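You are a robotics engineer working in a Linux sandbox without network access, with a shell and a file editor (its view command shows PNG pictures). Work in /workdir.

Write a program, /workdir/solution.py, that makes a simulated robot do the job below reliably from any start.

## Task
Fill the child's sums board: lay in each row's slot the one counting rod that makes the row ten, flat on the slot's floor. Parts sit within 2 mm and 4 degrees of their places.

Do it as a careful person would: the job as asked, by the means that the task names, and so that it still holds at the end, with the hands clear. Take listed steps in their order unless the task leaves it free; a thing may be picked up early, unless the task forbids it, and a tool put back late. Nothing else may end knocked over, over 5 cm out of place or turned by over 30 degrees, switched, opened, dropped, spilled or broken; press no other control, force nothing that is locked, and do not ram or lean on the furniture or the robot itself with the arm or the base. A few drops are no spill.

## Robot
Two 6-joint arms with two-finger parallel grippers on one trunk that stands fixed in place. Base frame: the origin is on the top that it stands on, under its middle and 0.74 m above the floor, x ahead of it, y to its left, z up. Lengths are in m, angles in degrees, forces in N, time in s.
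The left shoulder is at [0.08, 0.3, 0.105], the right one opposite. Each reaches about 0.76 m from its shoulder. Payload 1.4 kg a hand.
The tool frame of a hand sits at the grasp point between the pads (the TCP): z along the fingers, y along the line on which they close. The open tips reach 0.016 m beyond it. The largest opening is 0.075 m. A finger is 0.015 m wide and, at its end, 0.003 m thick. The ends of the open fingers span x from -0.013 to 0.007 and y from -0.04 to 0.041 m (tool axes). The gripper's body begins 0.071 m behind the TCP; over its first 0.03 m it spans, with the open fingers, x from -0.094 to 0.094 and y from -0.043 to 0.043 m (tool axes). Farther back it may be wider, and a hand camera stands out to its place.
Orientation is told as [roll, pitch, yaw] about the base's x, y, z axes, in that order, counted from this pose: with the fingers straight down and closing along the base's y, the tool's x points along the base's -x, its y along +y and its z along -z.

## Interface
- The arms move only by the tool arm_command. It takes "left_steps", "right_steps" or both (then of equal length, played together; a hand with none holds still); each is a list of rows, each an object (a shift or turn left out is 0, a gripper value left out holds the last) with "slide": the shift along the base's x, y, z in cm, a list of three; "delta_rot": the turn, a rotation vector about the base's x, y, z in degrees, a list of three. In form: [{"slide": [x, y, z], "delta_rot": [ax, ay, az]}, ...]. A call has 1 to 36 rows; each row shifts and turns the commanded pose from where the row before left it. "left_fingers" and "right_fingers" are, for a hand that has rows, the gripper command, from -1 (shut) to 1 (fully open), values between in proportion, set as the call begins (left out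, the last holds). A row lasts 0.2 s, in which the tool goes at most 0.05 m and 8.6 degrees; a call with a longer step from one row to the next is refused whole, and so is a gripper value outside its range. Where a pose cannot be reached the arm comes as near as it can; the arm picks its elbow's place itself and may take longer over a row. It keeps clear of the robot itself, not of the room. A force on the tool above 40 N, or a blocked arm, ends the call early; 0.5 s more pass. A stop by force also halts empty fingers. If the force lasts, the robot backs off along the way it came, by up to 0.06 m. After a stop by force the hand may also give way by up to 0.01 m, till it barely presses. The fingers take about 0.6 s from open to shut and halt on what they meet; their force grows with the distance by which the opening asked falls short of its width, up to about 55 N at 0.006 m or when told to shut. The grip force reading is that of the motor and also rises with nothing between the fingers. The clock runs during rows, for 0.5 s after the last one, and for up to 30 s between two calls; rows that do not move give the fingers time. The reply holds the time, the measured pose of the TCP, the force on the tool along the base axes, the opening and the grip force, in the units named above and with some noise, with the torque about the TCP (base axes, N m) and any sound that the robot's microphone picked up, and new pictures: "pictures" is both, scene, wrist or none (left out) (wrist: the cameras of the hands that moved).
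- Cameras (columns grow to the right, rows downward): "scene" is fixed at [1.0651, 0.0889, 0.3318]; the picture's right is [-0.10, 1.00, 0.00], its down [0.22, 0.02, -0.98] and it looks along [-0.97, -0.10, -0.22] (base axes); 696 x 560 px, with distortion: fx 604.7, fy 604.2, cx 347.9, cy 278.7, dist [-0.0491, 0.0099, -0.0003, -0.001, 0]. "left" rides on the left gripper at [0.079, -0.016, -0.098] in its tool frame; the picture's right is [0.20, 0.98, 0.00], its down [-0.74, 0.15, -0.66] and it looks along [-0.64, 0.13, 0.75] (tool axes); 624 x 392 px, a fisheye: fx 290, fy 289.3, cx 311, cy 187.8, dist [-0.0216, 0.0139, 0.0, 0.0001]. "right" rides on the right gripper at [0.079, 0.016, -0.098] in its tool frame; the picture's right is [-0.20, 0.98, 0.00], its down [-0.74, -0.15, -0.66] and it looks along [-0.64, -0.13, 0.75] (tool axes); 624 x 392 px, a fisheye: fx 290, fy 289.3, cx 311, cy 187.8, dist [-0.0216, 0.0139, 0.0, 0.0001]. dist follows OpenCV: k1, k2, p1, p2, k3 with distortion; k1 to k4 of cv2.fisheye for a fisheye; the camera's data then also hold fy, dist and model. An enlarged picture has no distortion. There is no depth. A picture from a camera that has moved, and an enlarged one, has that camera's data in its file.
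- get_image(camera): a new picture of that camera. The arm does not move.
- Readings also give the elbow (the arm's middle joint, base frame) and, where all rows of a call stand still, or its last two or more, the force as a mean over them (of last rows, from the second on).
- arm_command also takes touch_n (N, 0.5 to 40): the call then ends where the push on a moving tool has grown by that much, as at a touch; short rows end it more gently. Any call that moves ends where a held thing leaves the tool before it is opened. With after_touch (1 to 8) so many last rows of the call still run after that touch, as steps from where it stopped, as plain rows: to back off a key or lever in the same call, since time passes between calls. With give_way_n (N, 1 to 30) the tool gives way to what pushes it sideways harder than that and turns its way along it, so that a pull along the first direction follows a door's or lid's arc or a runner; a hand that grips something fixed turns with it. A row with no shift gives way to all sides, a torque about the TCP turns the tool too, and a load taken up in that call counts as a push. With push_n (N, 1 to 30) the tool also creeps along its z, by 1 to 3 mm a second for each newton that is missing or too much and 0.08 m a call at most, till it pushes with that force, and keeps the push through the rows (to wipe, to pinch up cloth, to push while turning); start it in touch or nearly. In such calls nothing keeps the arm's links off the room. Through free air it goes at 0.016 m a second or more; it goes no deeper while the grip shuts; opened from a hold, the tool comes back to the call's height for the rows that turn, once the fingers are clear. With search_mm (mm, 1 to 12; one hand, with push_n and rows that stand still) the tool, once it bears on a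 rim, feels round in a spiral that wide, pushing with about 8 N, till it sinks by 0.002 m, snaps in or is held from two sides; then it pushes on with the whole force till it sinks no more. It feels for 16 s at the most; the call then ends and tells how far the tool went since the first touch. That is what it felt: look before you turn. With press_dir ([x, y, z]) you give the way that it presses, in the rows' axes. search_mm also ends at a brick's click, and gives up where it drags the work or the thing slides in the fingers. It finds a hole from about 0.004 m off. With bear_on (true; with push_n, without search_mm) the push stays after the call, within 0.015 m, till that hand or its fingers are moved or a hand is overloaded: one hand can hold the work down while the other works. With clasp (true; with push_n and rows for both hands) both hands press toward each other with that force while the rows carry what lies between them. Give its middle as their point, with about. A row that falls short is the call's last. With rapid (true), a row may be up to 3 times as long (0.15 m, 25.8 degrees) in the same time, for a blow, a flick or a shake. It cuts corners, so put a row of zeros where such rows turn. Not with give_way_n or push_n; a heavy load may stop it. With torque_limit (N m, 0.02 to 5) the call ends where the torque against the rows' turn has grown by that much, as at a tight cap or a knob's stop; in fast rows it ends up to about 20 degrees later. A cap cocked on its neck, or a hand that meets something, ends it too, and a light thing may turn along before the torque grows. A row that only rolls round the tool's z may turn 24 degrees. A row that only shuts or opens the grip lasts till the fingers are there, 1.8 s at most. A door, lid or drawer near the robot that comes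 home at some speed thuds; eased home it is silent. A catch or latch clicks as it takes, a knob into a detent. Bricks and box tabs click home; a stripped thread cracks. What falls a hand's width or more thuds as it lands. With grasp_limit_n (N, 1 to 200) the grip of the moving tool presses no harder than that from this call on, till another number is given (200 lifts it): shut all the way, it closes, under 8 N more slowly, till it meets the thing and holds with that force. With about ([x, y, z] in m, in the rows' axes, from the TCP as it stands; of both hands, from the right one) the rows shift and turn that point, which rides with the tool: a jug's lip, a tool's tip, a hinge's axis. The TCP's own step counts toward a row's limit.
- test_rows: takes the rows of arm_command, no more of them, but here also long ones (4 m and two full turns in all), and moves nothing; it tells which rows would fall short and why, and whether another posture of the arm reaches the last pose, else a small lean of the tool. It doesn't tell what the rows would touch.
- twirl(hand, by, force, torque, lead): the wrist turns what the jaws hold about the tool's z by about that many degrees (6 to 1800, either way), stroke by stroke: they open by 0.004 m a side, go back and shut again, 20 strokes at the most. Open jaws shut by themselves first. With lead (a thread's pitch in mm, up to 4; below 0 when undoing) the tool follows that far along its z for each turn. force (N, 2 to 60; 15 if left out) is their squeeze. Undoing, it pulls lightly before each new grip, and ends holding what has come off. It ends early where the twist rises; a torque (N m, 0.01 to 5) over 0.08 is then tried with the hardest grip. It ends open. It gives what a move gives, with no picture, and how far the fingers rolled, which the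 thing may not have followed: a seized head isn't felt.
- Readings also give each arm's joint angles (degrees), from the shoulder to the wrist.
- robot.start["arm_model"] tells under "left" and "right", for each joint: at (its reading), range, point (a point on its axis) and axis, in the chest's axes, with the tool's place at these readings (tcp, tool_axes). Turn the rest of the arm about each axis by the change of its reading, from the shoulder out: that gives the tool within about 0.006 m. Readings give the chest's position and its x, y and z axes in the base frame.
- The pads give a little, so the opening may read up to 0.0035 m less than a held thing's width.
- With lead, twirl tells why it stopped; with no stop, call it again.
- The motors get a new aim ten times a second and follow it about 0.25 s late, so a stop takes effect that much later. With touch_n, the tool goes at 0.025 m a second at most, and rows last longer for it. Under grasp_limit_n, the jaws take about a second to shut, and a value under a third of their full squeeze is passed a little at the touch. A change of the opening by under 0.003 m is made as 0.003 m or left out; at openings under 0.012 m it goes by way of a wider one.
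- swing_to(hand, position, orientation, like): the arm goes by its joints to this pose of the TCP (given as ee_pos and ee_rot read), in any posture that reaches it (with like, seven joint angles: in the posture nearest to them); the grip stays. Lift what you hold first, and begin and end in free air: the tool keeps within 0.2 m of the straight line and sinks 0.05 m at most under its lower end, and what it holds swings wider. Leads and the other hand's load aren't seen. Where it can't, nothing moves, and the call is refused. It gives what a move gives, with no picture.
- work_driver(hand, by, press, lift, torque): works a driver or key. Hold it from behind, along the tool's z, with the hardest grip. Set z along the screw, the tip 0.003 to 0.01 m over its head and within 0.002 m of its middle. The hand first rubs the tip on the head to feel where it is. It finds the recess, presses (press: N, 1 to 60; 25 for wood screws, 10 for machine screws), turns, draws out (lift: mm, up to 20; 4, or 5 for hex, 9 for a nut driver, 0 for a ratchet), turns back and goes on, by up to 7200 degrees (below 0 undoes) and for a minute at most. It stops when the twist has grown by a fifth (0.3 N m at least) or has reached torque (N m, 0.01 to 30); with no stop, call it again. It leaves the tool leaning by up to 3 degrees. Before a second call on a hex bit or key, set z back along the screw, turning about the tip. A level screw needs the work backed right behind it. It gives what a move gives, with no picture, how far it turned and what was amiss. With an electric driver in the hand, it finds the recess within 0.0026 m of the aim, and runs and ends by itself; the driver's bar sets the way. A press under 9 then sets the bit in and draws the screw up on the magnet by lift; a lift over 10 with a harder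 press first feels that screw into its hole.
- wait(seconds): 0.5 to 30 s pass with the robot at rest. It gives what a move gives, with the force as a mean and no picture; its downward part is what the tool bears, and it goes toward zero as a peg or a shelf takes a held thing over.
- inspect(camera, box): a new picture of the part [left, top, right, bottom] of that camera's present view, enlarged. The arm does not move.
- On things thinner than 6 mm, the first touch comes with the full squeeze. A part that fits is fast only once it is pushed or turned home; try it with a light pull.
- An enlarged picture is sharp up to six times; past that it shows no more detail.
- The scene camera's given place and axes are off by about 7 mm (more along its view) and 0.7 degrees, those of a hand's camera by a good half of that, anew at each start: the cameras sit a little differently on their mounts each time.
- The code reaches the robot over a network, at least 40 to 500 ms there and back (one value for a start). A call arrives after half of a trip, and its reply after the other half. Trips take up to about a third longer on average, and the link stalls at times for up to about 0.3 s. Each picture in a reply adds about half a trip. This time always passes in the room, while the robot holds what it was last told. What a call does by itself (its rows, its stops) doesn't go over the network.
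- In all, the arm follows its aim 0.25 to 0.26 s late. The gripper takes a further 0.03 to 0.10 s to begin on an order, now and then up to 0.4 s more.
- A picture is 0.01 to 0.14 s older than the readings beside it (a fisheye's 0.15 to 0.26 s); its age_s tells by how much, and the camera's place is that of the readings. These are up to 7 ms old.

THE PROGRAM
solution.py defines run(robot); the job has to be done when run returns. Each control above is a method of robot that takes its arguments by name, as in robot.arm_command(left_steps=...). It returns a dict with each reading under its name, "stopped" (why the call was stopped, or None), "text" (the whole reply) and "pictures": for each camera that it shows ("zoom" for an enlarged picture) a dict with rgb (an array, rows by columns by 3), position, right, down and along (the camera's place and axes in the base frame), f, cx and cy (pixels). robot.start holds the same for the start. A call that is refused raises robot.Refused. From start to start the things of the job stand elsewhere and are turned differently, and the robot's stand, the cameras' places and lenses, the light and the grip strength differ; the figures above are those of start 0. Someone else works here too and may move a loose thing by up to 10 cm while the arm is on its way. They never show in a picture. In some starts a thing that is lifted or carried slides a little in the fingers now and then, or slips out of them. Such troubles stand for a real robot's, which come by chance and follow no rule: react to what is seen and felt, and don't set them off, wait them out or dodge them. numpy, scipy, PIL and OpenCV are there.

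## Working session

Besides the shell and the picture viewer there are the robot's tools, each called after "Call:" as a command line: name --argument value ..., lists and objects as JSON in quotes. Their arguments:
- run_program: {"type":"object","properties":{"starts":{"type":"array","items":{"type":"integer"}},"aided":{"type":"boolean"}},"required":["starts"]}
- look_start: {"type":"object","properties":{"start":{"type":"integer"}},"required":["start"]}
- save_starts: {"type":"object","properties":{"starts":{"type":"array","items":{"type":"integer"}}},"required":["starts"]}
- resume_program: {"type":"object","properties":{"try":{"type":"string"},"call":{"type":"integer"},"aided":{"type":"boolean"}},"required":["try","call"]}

Start 0 reads:
t: 0.0
left_ee_pos: [0.3989, 0.2945, 0.1248]
left_ee_rot: [-0.6, 0.2, 0.0]
left_force: [-0.6, 0.0, -0.2]
left_ft_torque: [-0.03, -0.04, 0.01]
left_opening: 0.0749
left_grasp_force: 0.1
left_joint angles: [0.6, 25.1, 0.0, 73.9, 81.1, 89.4, 0.6]
left_elbow: [0.1918, 0.2991, 0.3441]
right_ee_pos: [0.3937, -0.2944, 0.1254]
right_ee_rot: [0.7, 2.1, -0.1]
right_force: [1.4, -1.0, -0.2]
right_ft_torque: [-0.01, 0.05, 0.02]
right_opening: 0.0749
right_grasp_force: 0.1
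right_joint angles: [0.5, 25.9, 0.0, 72.9, 83.2, 89.3, 0.7]
right_elbow: [0.1949, -0.2991, 0.3421]
chest position: [0.0001, 0.0, 0.1051]
chest axes: [[1.0, 0.0, 0.0], [0.0, 1.0, 0.0], [0.0, 0.0, 1.0]]
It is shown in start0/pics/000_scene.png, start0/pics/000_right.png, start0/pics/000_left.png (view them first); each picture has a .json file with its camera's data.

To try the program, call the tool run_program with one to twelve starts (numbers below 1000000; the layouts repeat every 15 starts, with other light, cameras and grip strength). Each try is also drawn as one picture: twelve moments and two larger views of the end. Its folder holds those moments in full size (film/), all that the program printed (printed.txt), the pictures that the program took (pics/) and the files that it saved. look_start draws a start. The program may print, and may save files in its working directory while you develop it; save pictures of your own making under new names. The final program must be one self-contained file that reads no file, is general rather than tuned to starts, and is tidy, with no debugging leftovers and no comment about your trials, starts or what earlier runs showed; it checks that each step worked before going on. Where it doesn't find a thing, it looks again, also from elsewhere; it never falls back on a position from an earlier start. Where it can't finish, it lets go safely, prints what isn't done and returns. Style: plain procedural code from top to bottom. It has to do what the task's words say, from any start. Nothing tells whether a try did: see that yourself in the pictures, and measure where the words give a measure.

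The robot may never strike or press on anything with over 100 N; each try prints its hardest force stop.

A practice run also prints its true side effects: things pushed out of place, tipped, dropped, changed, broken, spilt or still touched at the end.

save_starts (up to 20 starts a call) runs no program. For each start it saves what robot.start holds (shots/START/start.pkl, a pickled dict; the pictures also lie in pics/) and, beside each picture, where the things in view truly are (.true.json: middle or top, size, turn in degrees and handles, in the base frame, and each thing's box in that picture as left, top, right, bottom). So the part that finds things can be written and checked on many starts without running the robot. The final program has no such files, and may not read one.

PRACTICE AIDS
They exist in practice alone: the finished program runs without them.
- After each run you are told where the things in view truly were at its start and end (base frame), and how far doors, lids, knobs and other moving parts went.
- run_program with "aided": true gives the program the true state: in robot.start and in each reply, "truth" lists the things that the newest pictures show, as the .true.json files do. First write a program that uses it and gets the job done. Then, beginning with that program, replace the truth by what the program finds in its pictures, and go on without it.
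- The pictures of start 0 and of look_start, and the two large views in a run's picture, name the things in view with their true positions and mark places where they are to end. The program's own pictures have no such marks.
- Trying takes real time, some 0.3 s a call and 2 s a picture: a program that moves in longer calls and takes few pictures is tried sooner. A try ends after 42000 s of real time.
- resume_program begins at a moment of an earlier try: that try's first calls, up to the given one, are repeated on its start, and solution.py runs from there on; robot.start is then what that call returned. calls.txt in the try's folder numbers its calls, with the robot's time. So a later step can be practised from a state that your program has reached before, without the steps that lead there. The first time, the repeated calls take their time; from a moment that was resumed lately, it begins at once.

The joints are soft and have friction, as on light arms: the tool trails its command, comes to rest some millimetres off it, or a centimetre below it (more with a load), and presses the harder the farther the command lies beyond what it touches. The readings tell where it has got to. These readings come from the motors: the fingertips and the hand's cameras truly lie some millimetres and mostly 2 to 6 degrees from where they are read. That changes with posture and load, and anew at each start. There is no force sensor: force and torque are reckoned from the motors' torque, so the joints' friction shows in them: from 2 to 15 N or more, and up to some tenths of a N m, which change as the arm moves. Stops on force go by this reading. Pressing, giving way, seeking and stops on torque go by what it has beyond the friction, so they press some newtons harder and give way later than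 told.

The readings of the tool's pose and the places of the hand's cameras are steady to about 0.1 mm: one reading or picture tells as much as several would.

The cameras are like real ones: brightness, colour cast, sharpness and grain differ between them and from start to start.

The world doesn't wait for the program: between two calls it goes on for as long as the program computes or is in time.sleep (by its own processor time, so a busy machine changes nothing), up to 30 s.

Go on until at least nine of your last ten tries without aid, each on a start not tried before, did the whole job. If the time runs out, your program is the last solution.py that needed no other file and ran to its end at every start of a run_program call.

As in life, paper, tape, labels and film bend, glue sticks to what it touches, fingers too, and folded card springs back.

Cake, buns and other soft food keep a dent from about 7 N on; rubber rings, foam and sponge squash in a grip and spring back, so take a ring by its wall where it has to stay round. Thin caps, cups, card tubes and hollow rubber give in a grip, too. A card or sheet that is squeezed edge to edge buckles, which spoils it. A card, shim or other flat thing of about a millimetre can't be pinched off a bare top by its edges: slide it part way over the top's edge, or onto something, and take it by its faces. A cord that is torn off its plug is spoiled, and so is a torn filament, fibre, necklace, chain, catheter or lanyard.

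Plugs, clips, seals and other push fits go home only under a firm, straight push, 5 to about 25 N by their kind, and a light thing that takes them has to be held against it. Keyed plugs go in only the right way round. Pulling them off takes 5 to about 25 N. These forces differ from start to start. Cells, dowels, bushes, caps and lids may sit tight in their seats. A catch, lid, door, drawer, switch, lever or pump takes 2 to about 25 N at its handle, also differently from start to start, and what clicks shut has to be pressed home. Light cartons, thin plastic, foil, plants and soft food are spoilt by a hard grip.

```bash
cd /workdir; ls -laR . | head -50; cat start0/pics/*.json
```

```text
.:
total 16
drwxr-xr-x  4 agent agent 4096 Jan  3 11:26 .
drwxr-xr-x 22 root  root  4096 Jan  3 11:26 ..
drwxr-xr-x  2 agent agent 4096 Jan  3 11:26 pics
drwxr-xr-x  3 agent agent 4096 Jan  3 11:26 start0

./pics:
total 8
drwxr-xr-x 2 agent agent 4096 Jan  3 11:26 .
drwxr-xr-x 4 agent agent 4096 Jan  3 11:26 ..

./start0:
total 12
drwxr-xr-x 3 agent agent 4096 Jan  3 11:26 .
drwxr-xr-x 4 agent agent 4096 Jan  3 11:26 ..
drwxr-xr-x 2 agent agent 4096 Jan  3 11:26 pics

./start0/pics:
total 1156
drwxr-xr-x 2 agent agent   4096 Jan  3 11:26 .
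drwxr-xr-x 3 agent agent   4096 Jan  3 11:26 ..
-rw-r--r-- 1 agent agent    270 Jan  1  1970 000_left.json
-rw-r--r-- 1 agent agent 348857 Jan  1  1970 000_left.png
-rw-r--r-- 1 agent agent    272 Jan  1  1970 000_right.json
-rw-r--r-- 1 agent agent 301035 Jan  1  1970 000_right.png
-rw-r--r-- 1 agent agent    275 Jan  1  1970 000_scene.json
-rw-r--r-- 1 agent agent 505493 Jan  1  1970 000_scene.png
{"position": [0.3198, 0.2801, 0.2232], "right": [-0.2024, 0.9793, -0.0081], "down": [0.74, 0.1583, 0.6537], "along": [0.6414, 0.1263, -0.7568], "f": 290.0, "cx": 311.0, "cy": 187.8, "fy": 289.3, "dist": [-0.0216, 0.0139, 0.0, 0.0001], "model": "fisheye", "age_s": 0.222}{"position": [0.3194, -0.2787, 0.2263], "right": [0.2057, 0.9786, 0.0056], "down": [0.7612, -0.1636, 0.6274], "along": [0.6149, -0.1249, -0.7787], "f": 290.0, "cx": 311.0, "cy": 187.8, "fy": 289.3, "dist": [-0.0216, 0.0139, 0.0, 0.0001], "model": "fisheye", "age_s": 0.18}{"position": [1.0651, 0.0889, 0.3318], "right": [-0.0989, 0.9951, 0.0], "down": [0.219, 0.0218, -0.9755], "along": [-0.9707, -0.0965, -0.2201], "f": 604.7, "cx": 347.9, "cy": 278.7, "fy": 604.2, "dist": [-0.0491, 0.0099, -0.0003, -0.001, 0], "model": "radial", "age_s": 0.08}
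```

View /workdir/start0/pics/000_scene.png

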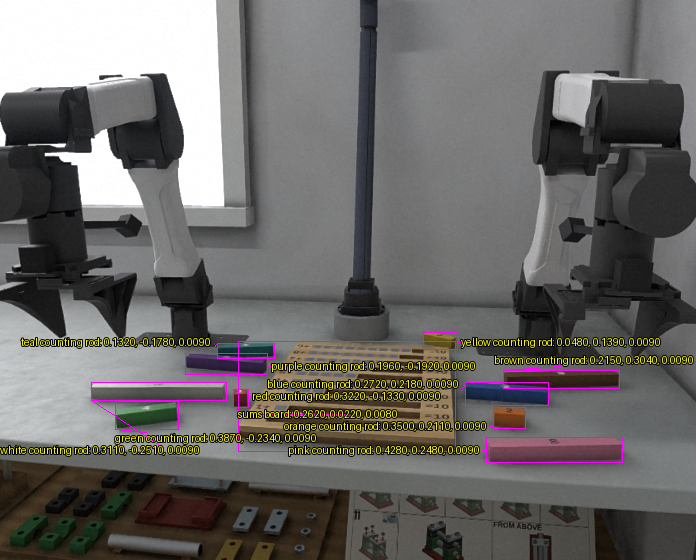

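View /workdir/start0/pics/000_left.png

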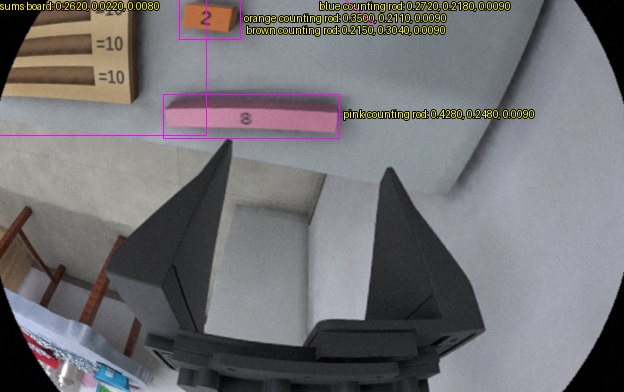

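View /workdir/start0/pics/000_right.png

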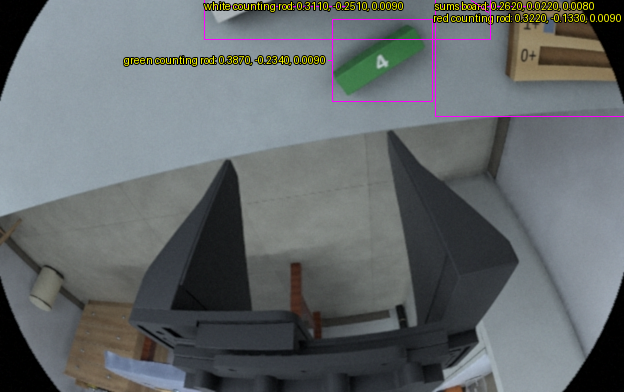

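Call:
save_starts --starts '[0,1,2,3,4,5,6,7,8,9,10,11,12,13,14,15,16,17,18,19]'

```text
shots/0: start.pkl, pics/000_scene.true.json, pics/000_right.true.json, pics/000_left.true.json
shots/1: start.pkl, pics/000_scene.true.json, pics/000_right.true.json, pics/000_left.true.json
shots/2: start.pkl, pics/000_scene.true.json, pics/000_right.true.json, pics/000_left.true.json
shots/3: start.pkl, pics/000_scene.true.json, pics/000_right.true.json, pics/000_left.true.json
shots/4: start.pkl, pics/000_scene.true.json, pics/000_right.true.json, pics/000_left.true.json
shots/5: start.pkl, pics/000_scene.true.json, pics/000_right.true.json, pics/000_left.true.json
shots/6: start.pkl, pics/000_scene.true.json, pics/000_right.true.json, pics/000_left.true.json
shots/7: start.pkl, pics/000_scene.true.json, pics/000_right.true.json, pics/000_left.true.json
shots/8: start.pkl, pics/000_scene.true.json, pics/000_right.true.json, pics/000_left.true.json
shots/9: start.pkl, pics/000_scene.true.json, pics/000_right.true.json, pics/000_left.true.json
shots/10: start.pkl, pics/000_scene.true.json, pics/000_right.true.json, pics/000_left.true.json
shots/11: start.pkl, pics/000_scene.true.json, pics/000_right.true.json, pics/000_left.true.json
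shots/12: start.pkl, pics/000_scene.true.json, pics/000_right.true.json, pics/000_left.true.json
shots/13: start.pkl, pics/000_scene.true.json, pics/000_right.true.json, pics/000_left.true.json
shots/14: start.pkl, pics/000_scene.true.json, pics/000_right.true.json, pics/000_left.true.json
shots/15: start.pkl, pics/000_scene.true.json, pics/000_right.true.json, pics/000_left.true.json
shots/16: start.pkl, pics/000_scene.true.json, pics/000_right.true.json, pics/000_left.true.json
shots/17: start.pkl, pics/000_scene.true.json, pics/000_right.true.json, pics/000_left.true.json
shots/18: start.pkl, pics/000_scene.true.json, pics/000_right.true.json, pics/000_left.true.json
shots/19: start.pkl, pics/000_scene.true.json, pics/000_right.true.json, pics/000_left.true.json
```

```bash
cd /workdir; nproc; free -g; python3 -c "import cv2, scipy, numpy, sys; print(cv2.__version__, scipy.__version__, numpy.__version__, sys.version)"; pip list 2>/dev/null | head -50
```

```text
2
               total        used        free      shared  buff/cache   available
Mem:               3           0           3           0           0           3
Swap:              0           0           0
4.12.0 1.16.1 2.3.5 3.13.15 (main, Aug  5 2026, 12:25:43) [GCC 15.3.0]
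```

```bash
cd /workdir; ls shots/0 shots/0/pics; cat shots/0/pics/000_scene.true.json; echo; python3 -c "
import pickle
d=pickle.load(open('shots/0/start.pkl','rb'))
for k,v in d.items():
    if k!='pictures': print(k,':',v)
for k,v in d['pictures'].items():
    print(k,{a:(b if a!='rgb' else b.shape) for a,b in v.items()})
"
```

```text
shots/0:
pics
start.pkl

shots/0/pics:
000_left.json
000_left.png
000_left.true.json
000_right.json
000_right.png
000_right.true.json
000_scene.json
000_scene.png
000_scene.true.json
{"time_s": 0.0, "things": [{"name": "sums board", "centre": [0.262, 0.022, 0.008], "size": [0.248, 0.32, 0.016], "yaw": 88.0, "tilt": 0, "foot_top_z": [0.0, 0.016], "box": [238, 341, 455, 451]}, {"name": "red counting rod", "centre": [0.322, -0.133, 0.009], "size": [0.018, 0.018, 0.018], "yaw": 102.0, "tilt": 0, "foot_top_z": [0.0, 0.018], "box": [233, 389, 248, 407]}, {"name": "orange counting rod", "centre": [0.35, 0.211, 0.009], "size": [0.036, 0.018, 0.018], "yaw": 86.0, "tilt": 0, "foot_top_z": [0.0, 0.018], "box": [493, 407, 525, 428]}, {"name": "yellow counting rod", "centre": [0.048, 0.139, 0.009], "size": [0.054, 0.018, 0.018], "yaw": 58.0, "tilt": 0, "foot_top_z": [0.0, 0.018], "box": [423, 332, 457, 349]}, {"name": "green counting rod", "centre": [0.387, -0.234, 0.009], "size": [0.072, 0.018, 0.018], "yaw": 115.0, "tilt": 0, "foot_top_z": [0.0, 0.018], "box": [115, 401, 178, 429]}, {"name": "teal counting rod", "centre": [0.132, -0.178, 0.009], "size": [0.09, 0.018, 0.018], "yaw": 102.0, "tilt": 0, "foot_top_z": [0.0, 0.018], "box": [217, 343, 274, 358]}, {"name": "blue counting rod", "centre": [0.272, 0.218, 0.009], "size": [0.108, 0.018, 0.018], "yaw": 85.0, "tilt": 0, "foot_top_z": [0.0, 0.018], "box": [465, 382, 548, 405]}, {"name": "purple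 counting rod", "centre": [0.196, -0.192, 0.009], "size": [0.126, 0.018, 0.018], "yaw": 84.0, "tilt": 0, "foot_top_z": [0.0, 0.018], "box": [185, 353, 267, 374]}, {"name": "pink counting rod", "centre": [0.428, 0.248, 0.009], "size": [0.144, 0.018, 0.018], "yaw": 97.0, "tilt": 0, "foot_top_z": [0.0, 0.018], "box": [486, 437, 622, 462]}, {"name": "brown counting rod", "centre": [0.215, 0.304, 0.009], "size": [0.162, 0.018, 0.018], "yaw": 98.0, "tilt": 0, "foot_top_z": [0.0, 0.018], "box": [503, 370, 619, 388]}, {"name": "white counting rod", "centre": [0.311, -0.251, 0.009], "size": [0.18, 0.018, 0.018], "yaw": 97.0, "tilt": 0, "foot_top_z": [0.0, 0.018], "box": [91, 382, 226, 400]}]}
stopped : None
text : t: 0.0
left_ee_pos: [0.3989, 0.2945, 0.1248]
left_ee_rot: [-0.6, 0.2, 0.0]
left_force: [-0.6, 0.0, -0.2]
left_ft_torque: [-0.03, -0.04, 0.01]
left_opening: 0.0749
left_grasp_force: 0.1
left_joint angles: [0.6, 25.1, 0.0, 73.9, 81.1, 89.4, 0.6]
left_elbow: [0.1918, 0.2991, 0.3441]
right_ee_pos: [0.3937, -0.2944, 0.1254]
right_ee_rot: [0.7, 2.1, -0.1]
right_force: [1.4, -1.0, -0.2]
right_ft_torque: [-0.01, 0.05, 0.02]
right_opening: 0.0749
right_grasp_force: 0.1
right_joint angles: [0.5, 25.9, 0.0, 72.9, 83.2, 89.3, 0.7]
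right_elbow: [0.1949, -0.2991, 0.3421]
chest position: [0.0001, 0.0, 0.1051]
chest axes: [[1.0, 0.0, 0.0], [0.0, 1.0, 0.0], [0.0, 0.0, 1.0]]
t : 0.0
left_ee_pos : [0.3989, 0.2945, 0.1248]
left_ee_rot : [-0.6, 0.2, 0.0]
left_force : [-0.6, 0.0, -0.2]
left_ft_torque : [-0.03, -0.04, 0.01]
left_opening : 0.0749
left_grasp_force : 0.1
left_joint angles : [0.6, 25.1, 0.0, 73.9, 81.1, 89.4, 0.6]
left_elbow : [0.1918, 0.2991, 0.3441]
right_ee_pos : [0.3937, -0.2944, 0.1254]
right_ee_rot : [0.7, 2.1, -0.1]
right_force : [1.4, -1.0, -0.2]
right_ft_torque : [-0.01, 0.05, 0.02]
right_opening : 0.0749
right_grasp_force : 0.1
right_joint angles : [0.5, 25.9, 0.0, 72.9, 83.2, 89.3, 0.7]
right_elbow : [0.1949, -0.2991, 0.3421]
chest position : [0.0001, 0.0, 0.1051]
chest axes : [[1.0, 0.0, 0.0], [0.0, 1.0, 0.0], [0.0, 0.0, 1.0]]
arm_model : {'left': {'at': [0.58, 25.12, 0.0, 73.94, 81.09, 89.39, 0.56], 'range': [[-148.0, 173.0], [-88.0, 118.0], [0.0, 0.0], [2.0, 175.0], [-88.0, 88.0], [2.0, 178.0], [-118.0, 118.0]], 'point': [[0.06, 0.3, -0.0409], [0.08, 0.2998, 0.0], [0.08, 0.2998, 0.0], [0.1921, 0.2986, 0.2391], [0.4435, 0.2961, 0.2597], [0.4828, 0.2957, 0.1856], [0.4432, 0.2958, 0.1504]], 'axis': [[0.0, 0.0, -1.0], [0.0101, 1.0, 0.0], [0.0, 0.0, 0.0], [0.0101, 1.0, 0.0], [0.0101, 1.0, 0.0], [0.9999, -0.0101, -0.0027], [0.0028, 0.0106, 0.9999]], 'slides': [False, False, False, False, False, False, False], 'tcp': [0.3988, 0.2944, 0.0196], 'tool_axes': [[-1.0, 0.0003, 0.0028], [0.0003, 0.9999, -0.0106], [-0.0028, -0.0106, -0.9999]]}, 'right': {'at': [0.53, 25.92, 0.0, 72.93, 83.24, 89.32, 0.67], 'range': [[-148.0, 173.0], [-88.0, 118.0], [0.0, 0.0], [2.0, 175.0], [-88.0, 88.0], [2.0, 178.0], [-118.0, 118.0]], 'point': [[0.06, -0.3, -0.0409], [0.08, -0.2998, 0.0], [0.08, -0.2998, 0.0],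 [0.1954, -0.2987, 0.2375], [0.4467, -0.2964, 0.2591], [0.4835, -0.2961, 0.1837], [0.4427, -0.2961, 0.1499]], 'axis': [[0.0, 0.0, 1.0], [-0.0092, 1.0, 0.0], [0.0, 0.0, 0.0], [-0.0092, 1.0, 0.0], [-0.0092, 1.0, 0.0], [-0.9993, -0.0092, 0.0364], [-0.0365, 0.0115, -0.9993]], 'slides': [False, False, False, False, False, False, False], 'tcp': [0.3939, -0.2944, 0.0206], 'tool_axes': [[-0.9993, 0.0025, 0.0365], [0.0029, 0.9999, 0.0114], [-0.0365, 0.0115, -0.9993]]}}
scene {'position': array([1.0651, 0.0889, 0.3318]), 'right': array([-0.0989,  0.9951,  0.    ]), 'down': array([ 0.219 ,  0.0218, -0.9755]), 'along': array([-0.9707, -0.0965, -0.2201]), 'f': 604.7, 'cx': 347.9, 'cy': 278.7, 'fy': 604.2, 'dist': array([-0.0491,  0.0099, -0.0003, -0.001 ,  0.    ]), 'model': 'radial', 'age_s': 0.08, 'rgb': (560, 696, 3)}
right {'position': array([ 0.3194, -0.2787,  0.2263]), 'right': array([0.2057, 0.9786, 0.0056]), 'down': array([ 0.7612, -0.1636,  0.6274]), 'along': array([ 0.6149, -0.1249, -0.7787]), 'f': 290.0, 'cx': 311.0, 'cy': 187.8, 'fy': 289.3, 'dist': array([-0.0216,  0.0139,  0.    ,  0.0001]), 'model': 'fisheye', 'age_s': 0.18, 'rgb': (392, 624, 3)}
left {'position': array([0.3198, 0.2801, 0.2232]), 'right': array([-0.2024,  0.9793, -0.0081]), 'down': array([0.74  , 0.1583, 0.6537]), 'along': array([ 0.6414,  0.1263, -0.7568]), 'f': 290.0, 'cx': 311.0, 'cy': 187.8, 'fy': 289.3, 'dist': array([-0.0216,  0.0139,  0.    ,  0.0001]), 'model': 'fisheye', 'age_s': 0.222, 'rgb': (392, 624, 3)}
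```

```bash
cd /workdir; mkdir -p v; cat > mont.py <<'E'
import pickle, numpy as np, cv2, sys
def load(s): return pickle.load(open(f'shots/{s}/start.pkl','rb'))
for name,ss in (('a',range(0,6)),('b',range(6,12)),('c',range(12,18))):
    ims=[]
    for s in ss:
        im=load(s)['pictures']['scene']['rgb'][240:560].copy()
        cv2.putText(im,str(s),(5,25),0,0.8,(255,0,0),2)
        ims.append(im)
    M=np.vstack([np.hstack(ims[i:i+2]) for i in (0,2,4)])
    cv2.imwrite(f'v/m{name}.png',M[...,::-1])
E
python3 mont.py
```

```text
(no output)
```

View /workdir/v/ma.png

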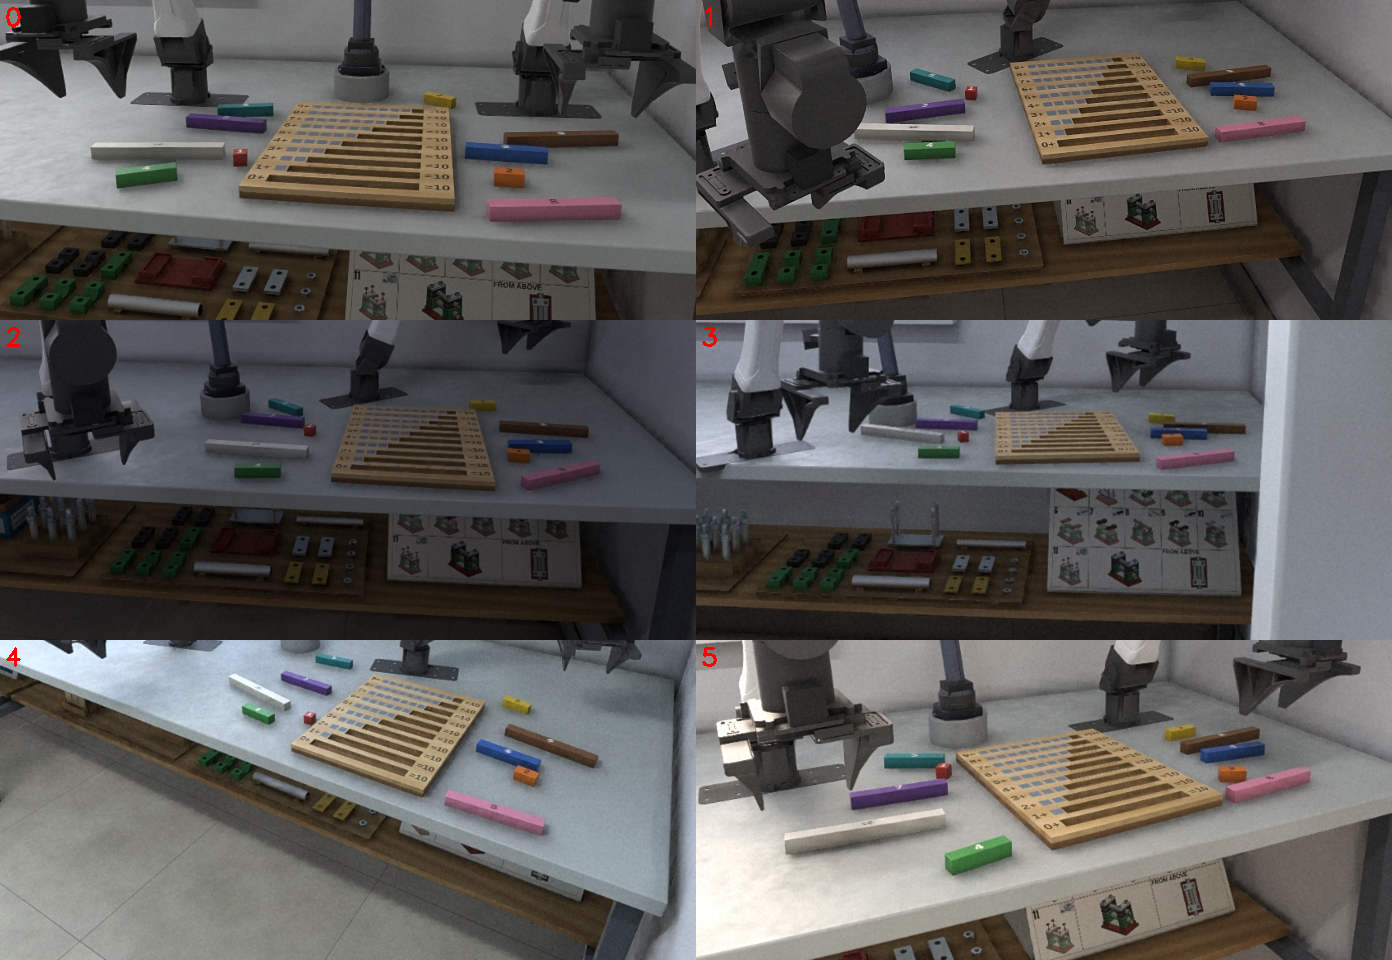

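View /workdir/v/mb.png

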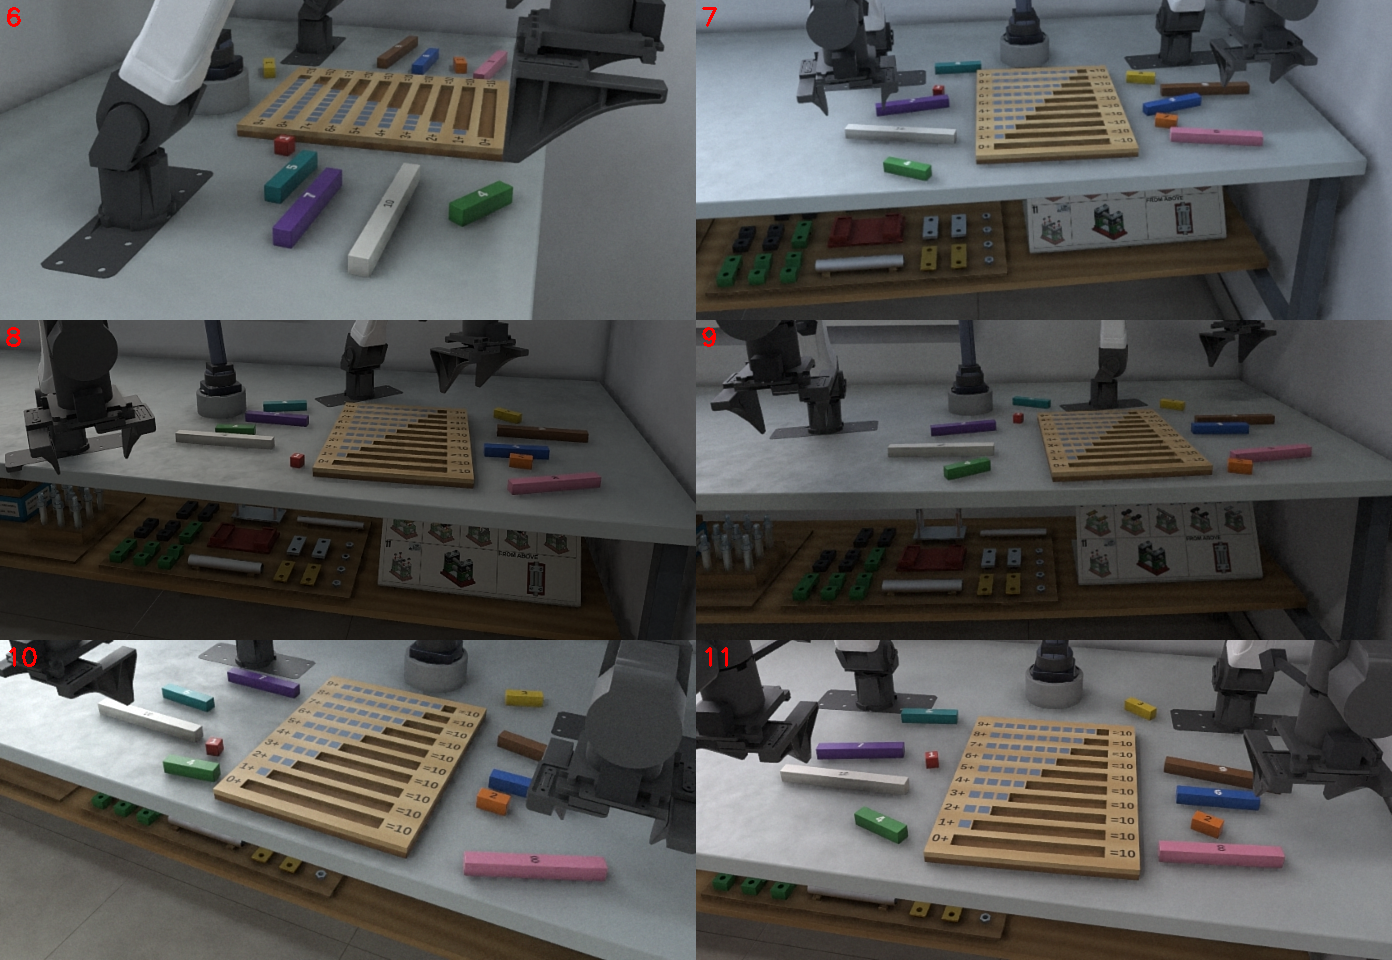

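View /workdir/v/mc.png

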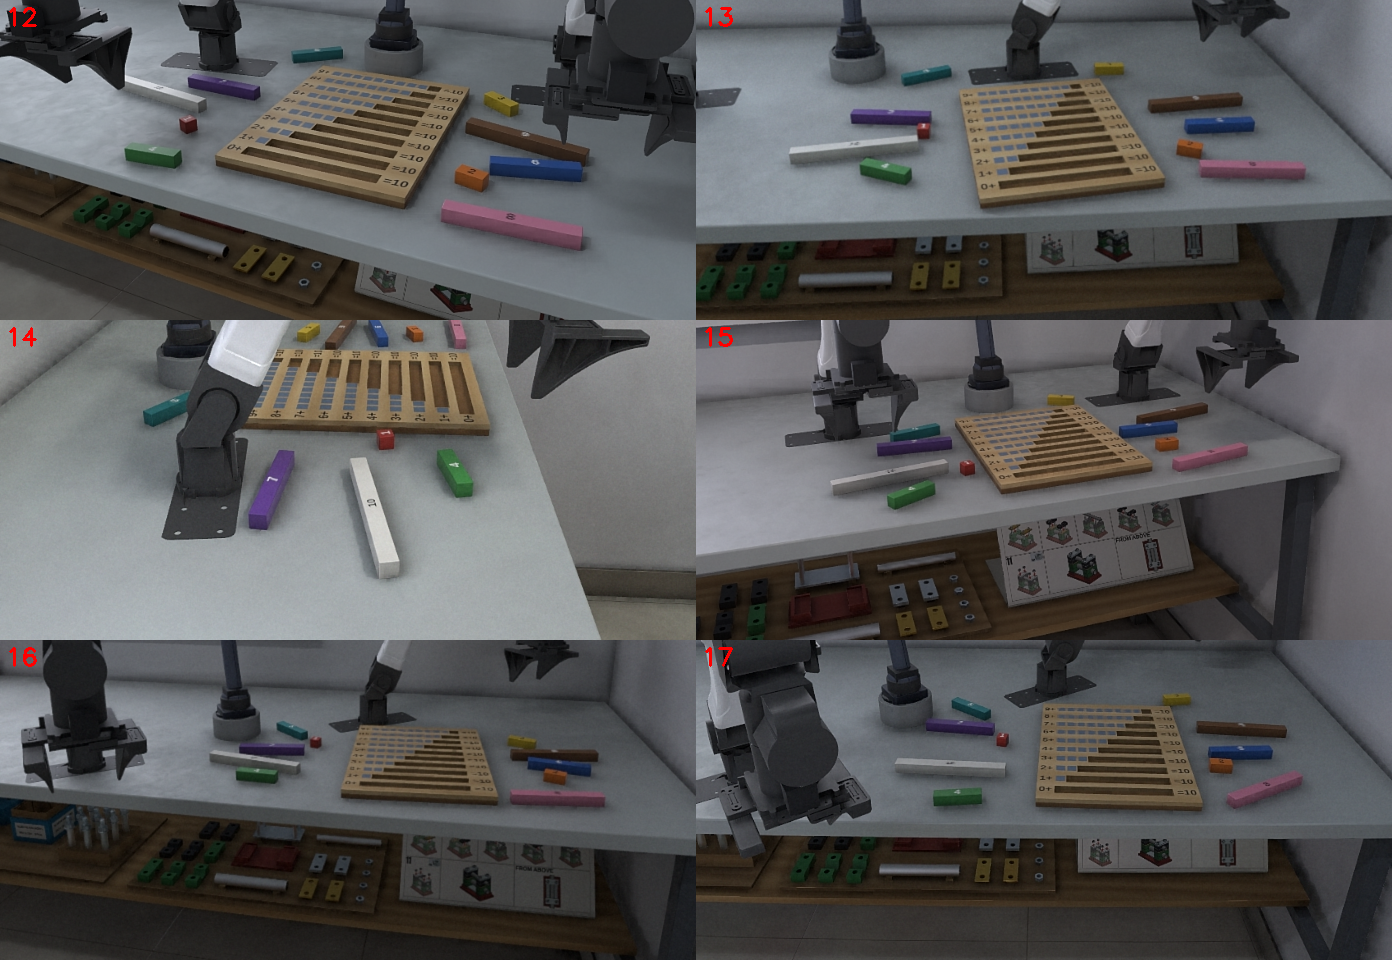

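```bash
cd /workdir; python3 -c "
import json
for s in range(20):
    T={}
    for c in ('scene','left','right'):
        for t in json.load(open(f'shots/{s}/pics/000_{c}.true.json'))['things']: T[t['name']]=t
    print('--',s)
    for t in T.values(): print('  ',t['name'].replace(' counting rod',''),t['centre'][:2],t['size'] if 'rod' not in t['name'] else t['size'][:2],t['yaw'], end=';')
    print()
"
```

```text
-- 0
   sums board [0.262, 0.022] [0.248, 0.32, 0.016] 88.0;   red [0.322, -0.133] [0.018, 0.018] 102.0;   orange [0.35, 0.211] [0.036, 0.018] 86.0;   yellow [0.048, 0.139] [0.054, 0.018] 58.0;   green [0.387, -0.234] [0.072, 0.018] 115.0;   teal [0.132, -0.178] [0.09, 0.018] 102.0;   blue [0.272, 0.218] [0.108, 0.018] 85.0;   purple [0.196, -0.192] [0.126, 0.018] 84.0;   pink [0.428, 0.248] [0.144, 0.018] 97.0;   brown [0.215, 0.304] [0.162, 0.018] 98.0;   white [0.311, -0.251] [0.18, 0.018] 97.0;
-- 1
   sums board [0.31, 0.26] [0.248, 0.32, 0.016] 58.0;   red [0.147, 0.122] [0.018, 0.018] 40.0;   orange [0.485, 0.428] [0.036, 0.018] 35.0;   yellow [0.332, 0.494] [0.054, 0.018] 33.0;   green [0.252, -0.031] [0.072, 0.018] 52.0;   teal [0.058, 0.104] [0.09, 0.018] 16.0;   blue [0.456, 0.467] [0.108, 0.018] 45.0;   purple [0.146, 0.031] [0.126, 0.018] 62.0;   pink [0.547, 0.368] [0.144, 0.018] 60.0;   brown [0.411, 0.5] [0.162, 0.018] 62.0;   white [0.192, -0.019] [0.18, 0.018] 44.0;   clamp leaflet [0.246, 0.522] [0.42, 0.193, 0.265] 54.0;
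-- 2
   sums board [0.329, 0.238] [0.248, 0.32, 0.016] 53.0;   red [0.196, 0.098] [0.018, 0.018] 42.0;   orange [0.47, 0.353] [0.036, 0.018] 50.0;   yellow [0.25, 0.477] [0.054, 0.018] 64.0;   green [0.307, -0.048] [0.072, 0.018] 62.0;   teal [0.056, 0.11] [0.09, 0.018] 18.0;   blue [0.461, 0.415] [0.108, 0.018] 58.0;   purple [0.112, 0.058] [0.126, 0.018] 48.0;   pink [0.556, 0.359] [0.144, 0.018] 83.0;   brown [0.407, 0.485] [0.162, 0.018] 50.0;   white [0.227, -0.019] [0.18, 0.018] 52.0;   clamp leaflet [0.242, 0.505] [0.42, 0.193, 0.265] 55.0;
-- 3
   sums board [0.312, 0.198] [0.248, 0.32, 0.016] 56.0;   red [0.215, 0.04] [0.018, 0.018] 77.0;   orange [0.474, 0.337] [0.036, 0.018] 60.0;   yellow [0.347, 0.446] [0.054, 0.018] 32.0;   green [0.278, -0.049] [0.072, 0.018] 53.0;   teal [0.044, 0.156] [0.09, 0.018] 13.0;   blue [0.45, 0.381] [0.108, 0.018] 46.0;   purple [0.114, 0.063] [0.126, 0.018] 44.0;   pink [0.581, 0.277] [0.144, 0.018] 72.0;   brown [0.453, 0.455] [0.162, 0.018] 46.0;   white [0.125, -0.044] [0.18, 0.018] 30.0;
-- 4
   sums board [0.322, 0.301] [0.248, 0.32, 0.016] 75.0;   red [0.344, 0.141] [0.018, 0.018] 81.0;   orange [0.423, 0.535] [0.036, 0.018] 69.0;   yellow [0.186, 0.525] [0.054, 0.018] 63.0;   green [0.353, 0.039] [0.072, 0.018] 69.0;   teal [0.085, 0.114] [0.09, 0.018] 80.0;   blue [0.372, 0.506] [0.108, 0.018] 69.0;   purple [0.207, 0.086] [0.126, 0.018] 71.0;   pink [0.524, 0.485] [0.144, 0.018] 77.0;   brown [0.319, 0.579] [0.162, 0.018] 66.0;   white [0.27, 0.003] [0.18, 0.018] 63.0;   clamp leaflet [0.153, 0.534] [0.42, 0.193, 0.265] 75.0;
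-- 5
   sums board [0.265, 0.077] [0.248, 0.32, 0.016] 89.0;   red [0.156, -0.081] [0.018, 0.018] 50.0;   orange [0.371, 0.27] [0.036, 0.018] 57.0;   yellow [0.185, 0.334] [0.054, 0.018] 90.0;   green [0.407, -0.129] [0.072, 0.018] 96.0;   teal [0.093, -0.105] [0.09, 0.018] 61.0;   blue [0.303, 0.339] [0.108, 0.018] 81.0;   purple [0.206, -0.16] [0.126, 0.018] 84.0;   pink [0.423, 0.287] [0.144, 0.018] 89.0;   brown [0.25, 0.366] [0.162, 0.018] 91.0;   white [0.293, -0.221] [0.18, 0.018] 83.0;
-- 6
   sums board [0.239, 0.019] [0.248, 0.32, 0.016] 90.0;   red [0.151, -0.135] [0.018, 0.018] 79.0;   orange [0.323, 0.231] [0.036, 0.018] 102.0;   yellow [0.028, 0.148] [0.054, 0.018] 111.0;   green [0.376, -0.221] [0.072, 0.018] 52.0;   teal [0.183, -0.206] [0.09, 0.018] 82.0;   blue [0.266, 0.242] [0.108, 0.018] 82.0;   purple [0.219, -0.26] [0.126, 0.018] 84.0;   pink [0.372, 0.233] [0.144, 0.018] 77.0;   brown [0.213, 0.292] [0.162, 0.018] 79.0;   white [0.293, -0.259] [0.18, 0.018] 85.0;
-- 7
   sums board [0.248, 0.008] [0.248, 0.32, 0.016] 86.0;   red [0.149, -0.178] [0.018, 0.018] 73.0;   orange [0.328, 0.193] [0.036, 0.018] 63.0;   yellow [0.151, 0.201] [0.054, 0.018] 71.0;   green [0.407, -0.229] [0.072, 0.018] 60.0;   teal [0.045, -0.137] [0.09, 0.018] 88.0;   blue [0.269, 0.223] [0.108, 0.018] 102.0;   purple [0.197, -0.224] [0.126, 0.018] 97.0;   pink [0.392, 0.255] [0.144, 0.018] 74.0;   brown [0.22, 0.302] [0.162, 0.018] 84.0;   white [0.299, -0.242] [0.18, 0.018] 75.0;
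-- 8
   sums board [0.326, 0.219] [0.248, 0.32, 0.016] 50.0;   red [0.32, 0.019] [0.018, 0.018] 36.0;   orange [0.509, 0.333] [0.036, 0.018] 41.0;   yellow [0.34, 0.475] [0.054, 0.018] 15.0;   green [0.144, -0.023] [0.072, 0.018] 59.0;   teal [0.063, 0.115] [0.09, 0.018] 66.0;   blue [0.476, 0.356] [0.108, 0.018] 52.0;   purple [0.122, 0.07] [0.126, 0.018] 47.0;   pink [0.591, 0.317] [0.144, 0.018] 68.0;   brown [0.442, 0.459] [0.162, 0.018] 48.0;   white [0.174, -0.054] [0.18, 0.018] 50.0;
-- 9
   sums board [0.303, 0.212] [0.248, 0.32, 0.016] 78.0;   red [0.126, 0.08] [0.018, 0.018] 57.0;   orange [0.487, 0.349] [0.036, 0.018] 56.0;   yellow [0.131, 0.438] [0.054, 0.018] 42.0;   green [0.365, -0.059] [0.072, 0.018] 105.0;   teal [0.012, 0.139] [0.09, 0.018] 50.0;   blue [0.313, 0.435] [0.108, 0.018] 72.0;   purple [0.157, -0.037] [0.126, 0.018] 90.0;   pink [0.457, 0.434] [0.144, 0.018] 85.0;   brown [0.274, 0.498] [0.162, 0.018] 76.0;   white [0.269, -0.09] [0.18, 0.018] 76.0;   clamp leaflet [0.123, 0.43] [0.42, 0.193, 0.265] 75.0;
-- 10
   sums board [0.247, -0.017] [0.248, 0.32, 0.016] 90.0;   red [0.322, -0.2] [0.018, 0.018] 102.0;   orange [0.285, 0.168] [0.036, 0.018] 87.0;   yellow [0.024, 0.148] [0.054, 0.018] 107.0;   green [0.375, -0.198] [0.072, 0.018] 98.0;   teal [0.227, -0.316] [0.09, 0.018] 85.0;   blue [0.242, 0.207] [0.108, 0.018] 88.0;   purple [0.14, -0.236] [0.126, 0.018] 88.0;   pink [0.372, 0.234] [0.144, 0.018] 110.0;   brown [0.164, 0.221] [0.162, 0.018] 77.0;   white [0.302, -0.328] [0.18, 0.018] 89.0;
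-- 11
   sums board [0.276, 0.011] [0.248, 0.32, 0.016] 89.0;   red [0.236, -0.157] [0.018, 0.018] 108.0;   orange [0.34, 0.221] [0.036, 0.018] 63.0;   yellow [0.046, 0.149] [0.054, 0.018] 50.0;   green [0.385, -0.183] [0.072, 0.018] 65.0;   teal [0.112, -0.192] [0.09, 0.018] 94.0;   blue [0.282, 0.242] [0.108, 0.018] 88.0;   purple [0.225, -0.267] [0.126, 0.018] 99.0;   pink [0.393, 0.229] [0.144, 0.018] 91.0;   brown [0.227, 0.256] [0.162, 0.018] 77.0;   white [0.298, -0.264] [0.18, 0.018] 87.0;
-- 12
   sums board [0.233, -0.006] [0.248, 0.32, 0.016] 83.0;   red [0.298, -0.23] [0.018, 0.018] 59.0;   orange [0.337, 0.163] [0.036, 0.018] 70.0;   yellow [0.122, 0.187] [0.054, 0.018] 48.0;   green [0.386, -0.231] [0.072, 0.018] 89.0;   teal [-0.003, -0.139] [0.09, 0.018] 120.0;   blue [0.298, 0.235] [0.108, 0.018] 95.0;   purple [0.167, -0.239] [0.126, 0.018] 81.0;   pink [0.418, 0.21] [0.144, 0.018] 84.0;   brown [0.229, 0.222] [0.162, 0.018] 71.0;   white [0.214, -0.325] [0.18, 0.018] 74.0;
-- 13
   sums board [0.302, 0.295] [0.248, 0.32, 0.016] 89.0;   red [0.26, 0.108] [0.018, 0.018] 78.0;   orange [0.391, 0.485] [0.036, 0.018] 57.0;   yellow [0.093, 0.456] [0.054, 0.018] 81.0;   green [0.362, 0.052] [0.072, 0.018] 58.0;   teal [0.056, 0.123] [0.09, 0.018] 106.0;   blue [0.335, 0.561] [0.108, 0.018] 82.0;   purple [0.205, 0.06] [0.126, 0.018] 76.0;   pink [0.461, 0.547] [0.144, 0.018] 76.0;   brown [0.255, 0.557] [0.162, 0.018] 88.0;   white [0.294, 0.008] [0.18, 0.018] 90.0;   clamp leaflet [0.103, 0.509] [0.42, 0.193, 0.265] 82.0;
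-- 14
   sums board [0.247, -0.073] [0.248, 0.32, 0.016] 82.0;   red [0.259, -0.233] [0.018, 0.018] 96.0;   orange [0.357, 0.145] [0.036, 0.018] 102.0;   yellow [0.175, 0.164] [0.054, 0.018] 62.0;   green [0.324, -0.313] [0.072, 0.018] 95.0;   teal [-0.005, -0.124] [0.09, 0.018] 49.0;   blue [0.295, 0.16] [0.108, 0.018] 93.0;   purple [0.129, -0.328] [0.126, 0.018] 78.0;   pink [0.434, 0.16] [0.144, 0.018] 83.0;   brown [0.233, 0.165] [0.162, 0.018] 73.0;   white [0.227, -0.378] [0.18, 0.018] 94.0;
-- 15
   sums board [0.262, 0.022] [0.248, 0.32, 0.016] 88.0;   red [0.322, -0.133] [0.018, 0.018] 102.0;   orange [0.35, 0.211] [0.036, 0.018] 86.0;   yellow [0.048, 0.139] [0.054, 0.018] 58.0;   green [0.387, -0.234] [0.072, 0.018] 115.0;   teal [0.132, -0.178] [0.09, 0.018] 102.0;   blue [0.272, 0.218] [0.108, 0.018] 85.0;   purple [0.196, -0.192] [0.126, 0.018] 84.0;   pink [0.428, 0.248] [0.144, 0.018] 97.0;   brown [0.215, 0.304] [0.162, 0.018] 98.0;   white [0.311, -0.251] [0.18, 0.018] 97.0;
-- 16
   sums board [0.31, 0.26] [0.248, 0.32, 0.016] 58.0;   red [0.147, 0.122] [0.018, 0.018] 40.0;   orange [0.485, 0.428] [0.036, 0.018] 35.0;   yellow [0.332, 0.494] [0.054, 0.018] 33.0;   green [0.252, -0.031] [0.072, 0.018] 52.0;   teal [0.058, 0.104] [0.09, 0.018] 16.0;   blue [0.456, 0.467] [0.108, 0.018] 45.0;   purple [0.146, 0.031] [0.126, 0.018] 62.0;   pink [0.547, 0.368] [0.144, 0.018] 60.0;   brown [0.411, 0.5] [0.162, 0.018] 62.0;   white [0.192, -0.019] [0.18, 0.018] 44.0;   clamp leaflet [0.246, 0.522] [0.42, 0.193, 0.265] 54.0;
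-- 17
   sums board [0.329, 0.238] [0.248, 0.32, 0.016] 53.0;   red [0.196, 0.098] [0.018, 0.018] 42.0;   orange [0.47, 0.353] [0.036, 0.018] 50.0;   yellow [0.25, 0.477] [0.054, 0.018] 64.0;   green [0.307, -0.048] [0.072, 0.018] 62.0;   teal [0.056, 0.11] [0.09, 0.018] 18.0;   blue [0.461, 0.415] [0.108, 0.018] 58.0;   purple [0.112, 0.058] [0.126, 0.018] 48.0;   pink [0.556, 0.359] [0.144, 0.018] 83.0;   brown [0.407, 0.485] [0.162, 0.018] 50.0;   white [0.227, -0.019] [0.18, 0.018] 52.0;   clamp leaflet [0.242, 0.505] [0.42, 0.193, 0.265] 55.0;
-- 18
   sums board [0.312, 0.198] [0.248, 0.32, 0.016] 56.0;   red [0.215, 0.04] [0.018, 0.018] 77.0;   orange [0.474, 0.337] [0.036, 0.018] 60.0;   yellow [0.347, 0.446] [0.054, 0.018] 32.0;   green [0.278, -0.049] [0.072, 0.018] 53.0;   teal [0.044, 0.156] [0.09, 0.018] 13.0;   blue [0.45, 0.381] [0.108, 0.018] 46.0;   purple [0.114, 0.063] [0.126, 0.018] 44.0;   pink [0.581, 0.277] [0.144, 0.018] 72.0;   brown [0.453, 0.455] [0.162, 0.018] 46.0;   white [0.125, -0.044] [0.18, 0.018] 30.0;
-- 19
   sums board [0.322, 0.301] [0.248, 0.32, 0.016] 75.0;   red [0.344, 0.141] [0.018, 0.018] 81.0;   orange [0.423, 0.535] [0.036, 0.018] 69.0;   yellow [0.186, 0.525] [0.054, 0.018] 63.0;   green [0.353, 0.039] [0.072, 0.018] 69.0;   teal [0.085, 0.114] [0.09, 0.018] 80.0;   blue [0.372, 0.506] [0.108, 0.018] 69.0;   purple [0.207, 0.086] [0.126, 0.018] 71.0;   pink [0.524, 0.485] [0.144, 0.018] 77.0;   brown [0.319, 0.579] [0.162, 0.018] 66.0;   white [0.27, 0.003] [0.18, 0.018] 63.0;   clamp leaflet [0.153, 0.534] [0.42, 0.193, 0.265] 75.0;
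```

```bash
cd /workdir; cat > lay.py <<'E'
import json, numpy as np, cv2
COL=dict(red=(0,0,220),orange=(0,130,255),yellow=(0,220,230),green=(40,160,40),teal=(150,150,0),blue=(220,60,0),purple=(160,30,110),pink=(180,140,255),brown=(20,60,110),white=(200,200,200),sums=(120,190,220))
ims=[]
for s in range(15):
    T={}
    for c in ('scene','left','right'):
        for t in json.load(open(f'shots/{s}/pics/000_{c}.true.json'))['things']: T[t['name']]=t
    im=np.full((300,460,3),255,np.uint8)
    P=lambda p:(int(260-p[1]*380+30),int(260-p[0]*380))
    for t in T.values():
        n=t['name'].split()[0]
        if n not in COL: continue
        a=np.radians(t['yaw']);u=np.array([np.cos(a),np.sin(a)]);v=np.array([-u[1],u[0]])
        c=np.array(t['centre'][:2]);L,W=t['size'][:2]
        cv2.fillPoly(im,[np.array([P(c+i*u*L/2+j*v*W/2) for i,j in((1,1),(1,-1),(-1,-1),(-1,1))])],COL[n])
    for p in ((0.06,.3),(0.06,-.3),(0,0)): cv2.circle(im,P(p),int(0.045*380),(0,0,0),2)
    cv2.putText(im,str(s),(5,25),0,0.8,(0,0,0),2); cv2.rectangle(im,(0,0),(459,299),(0,0,0))
    ims.append(im)
cv2.imwrite('v/lay.png',np.vstack([np.hstack(ims[i:i+3]) for i in range(0,15,3)]))
E
python3 lay.py
```

```text
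(no output)
```

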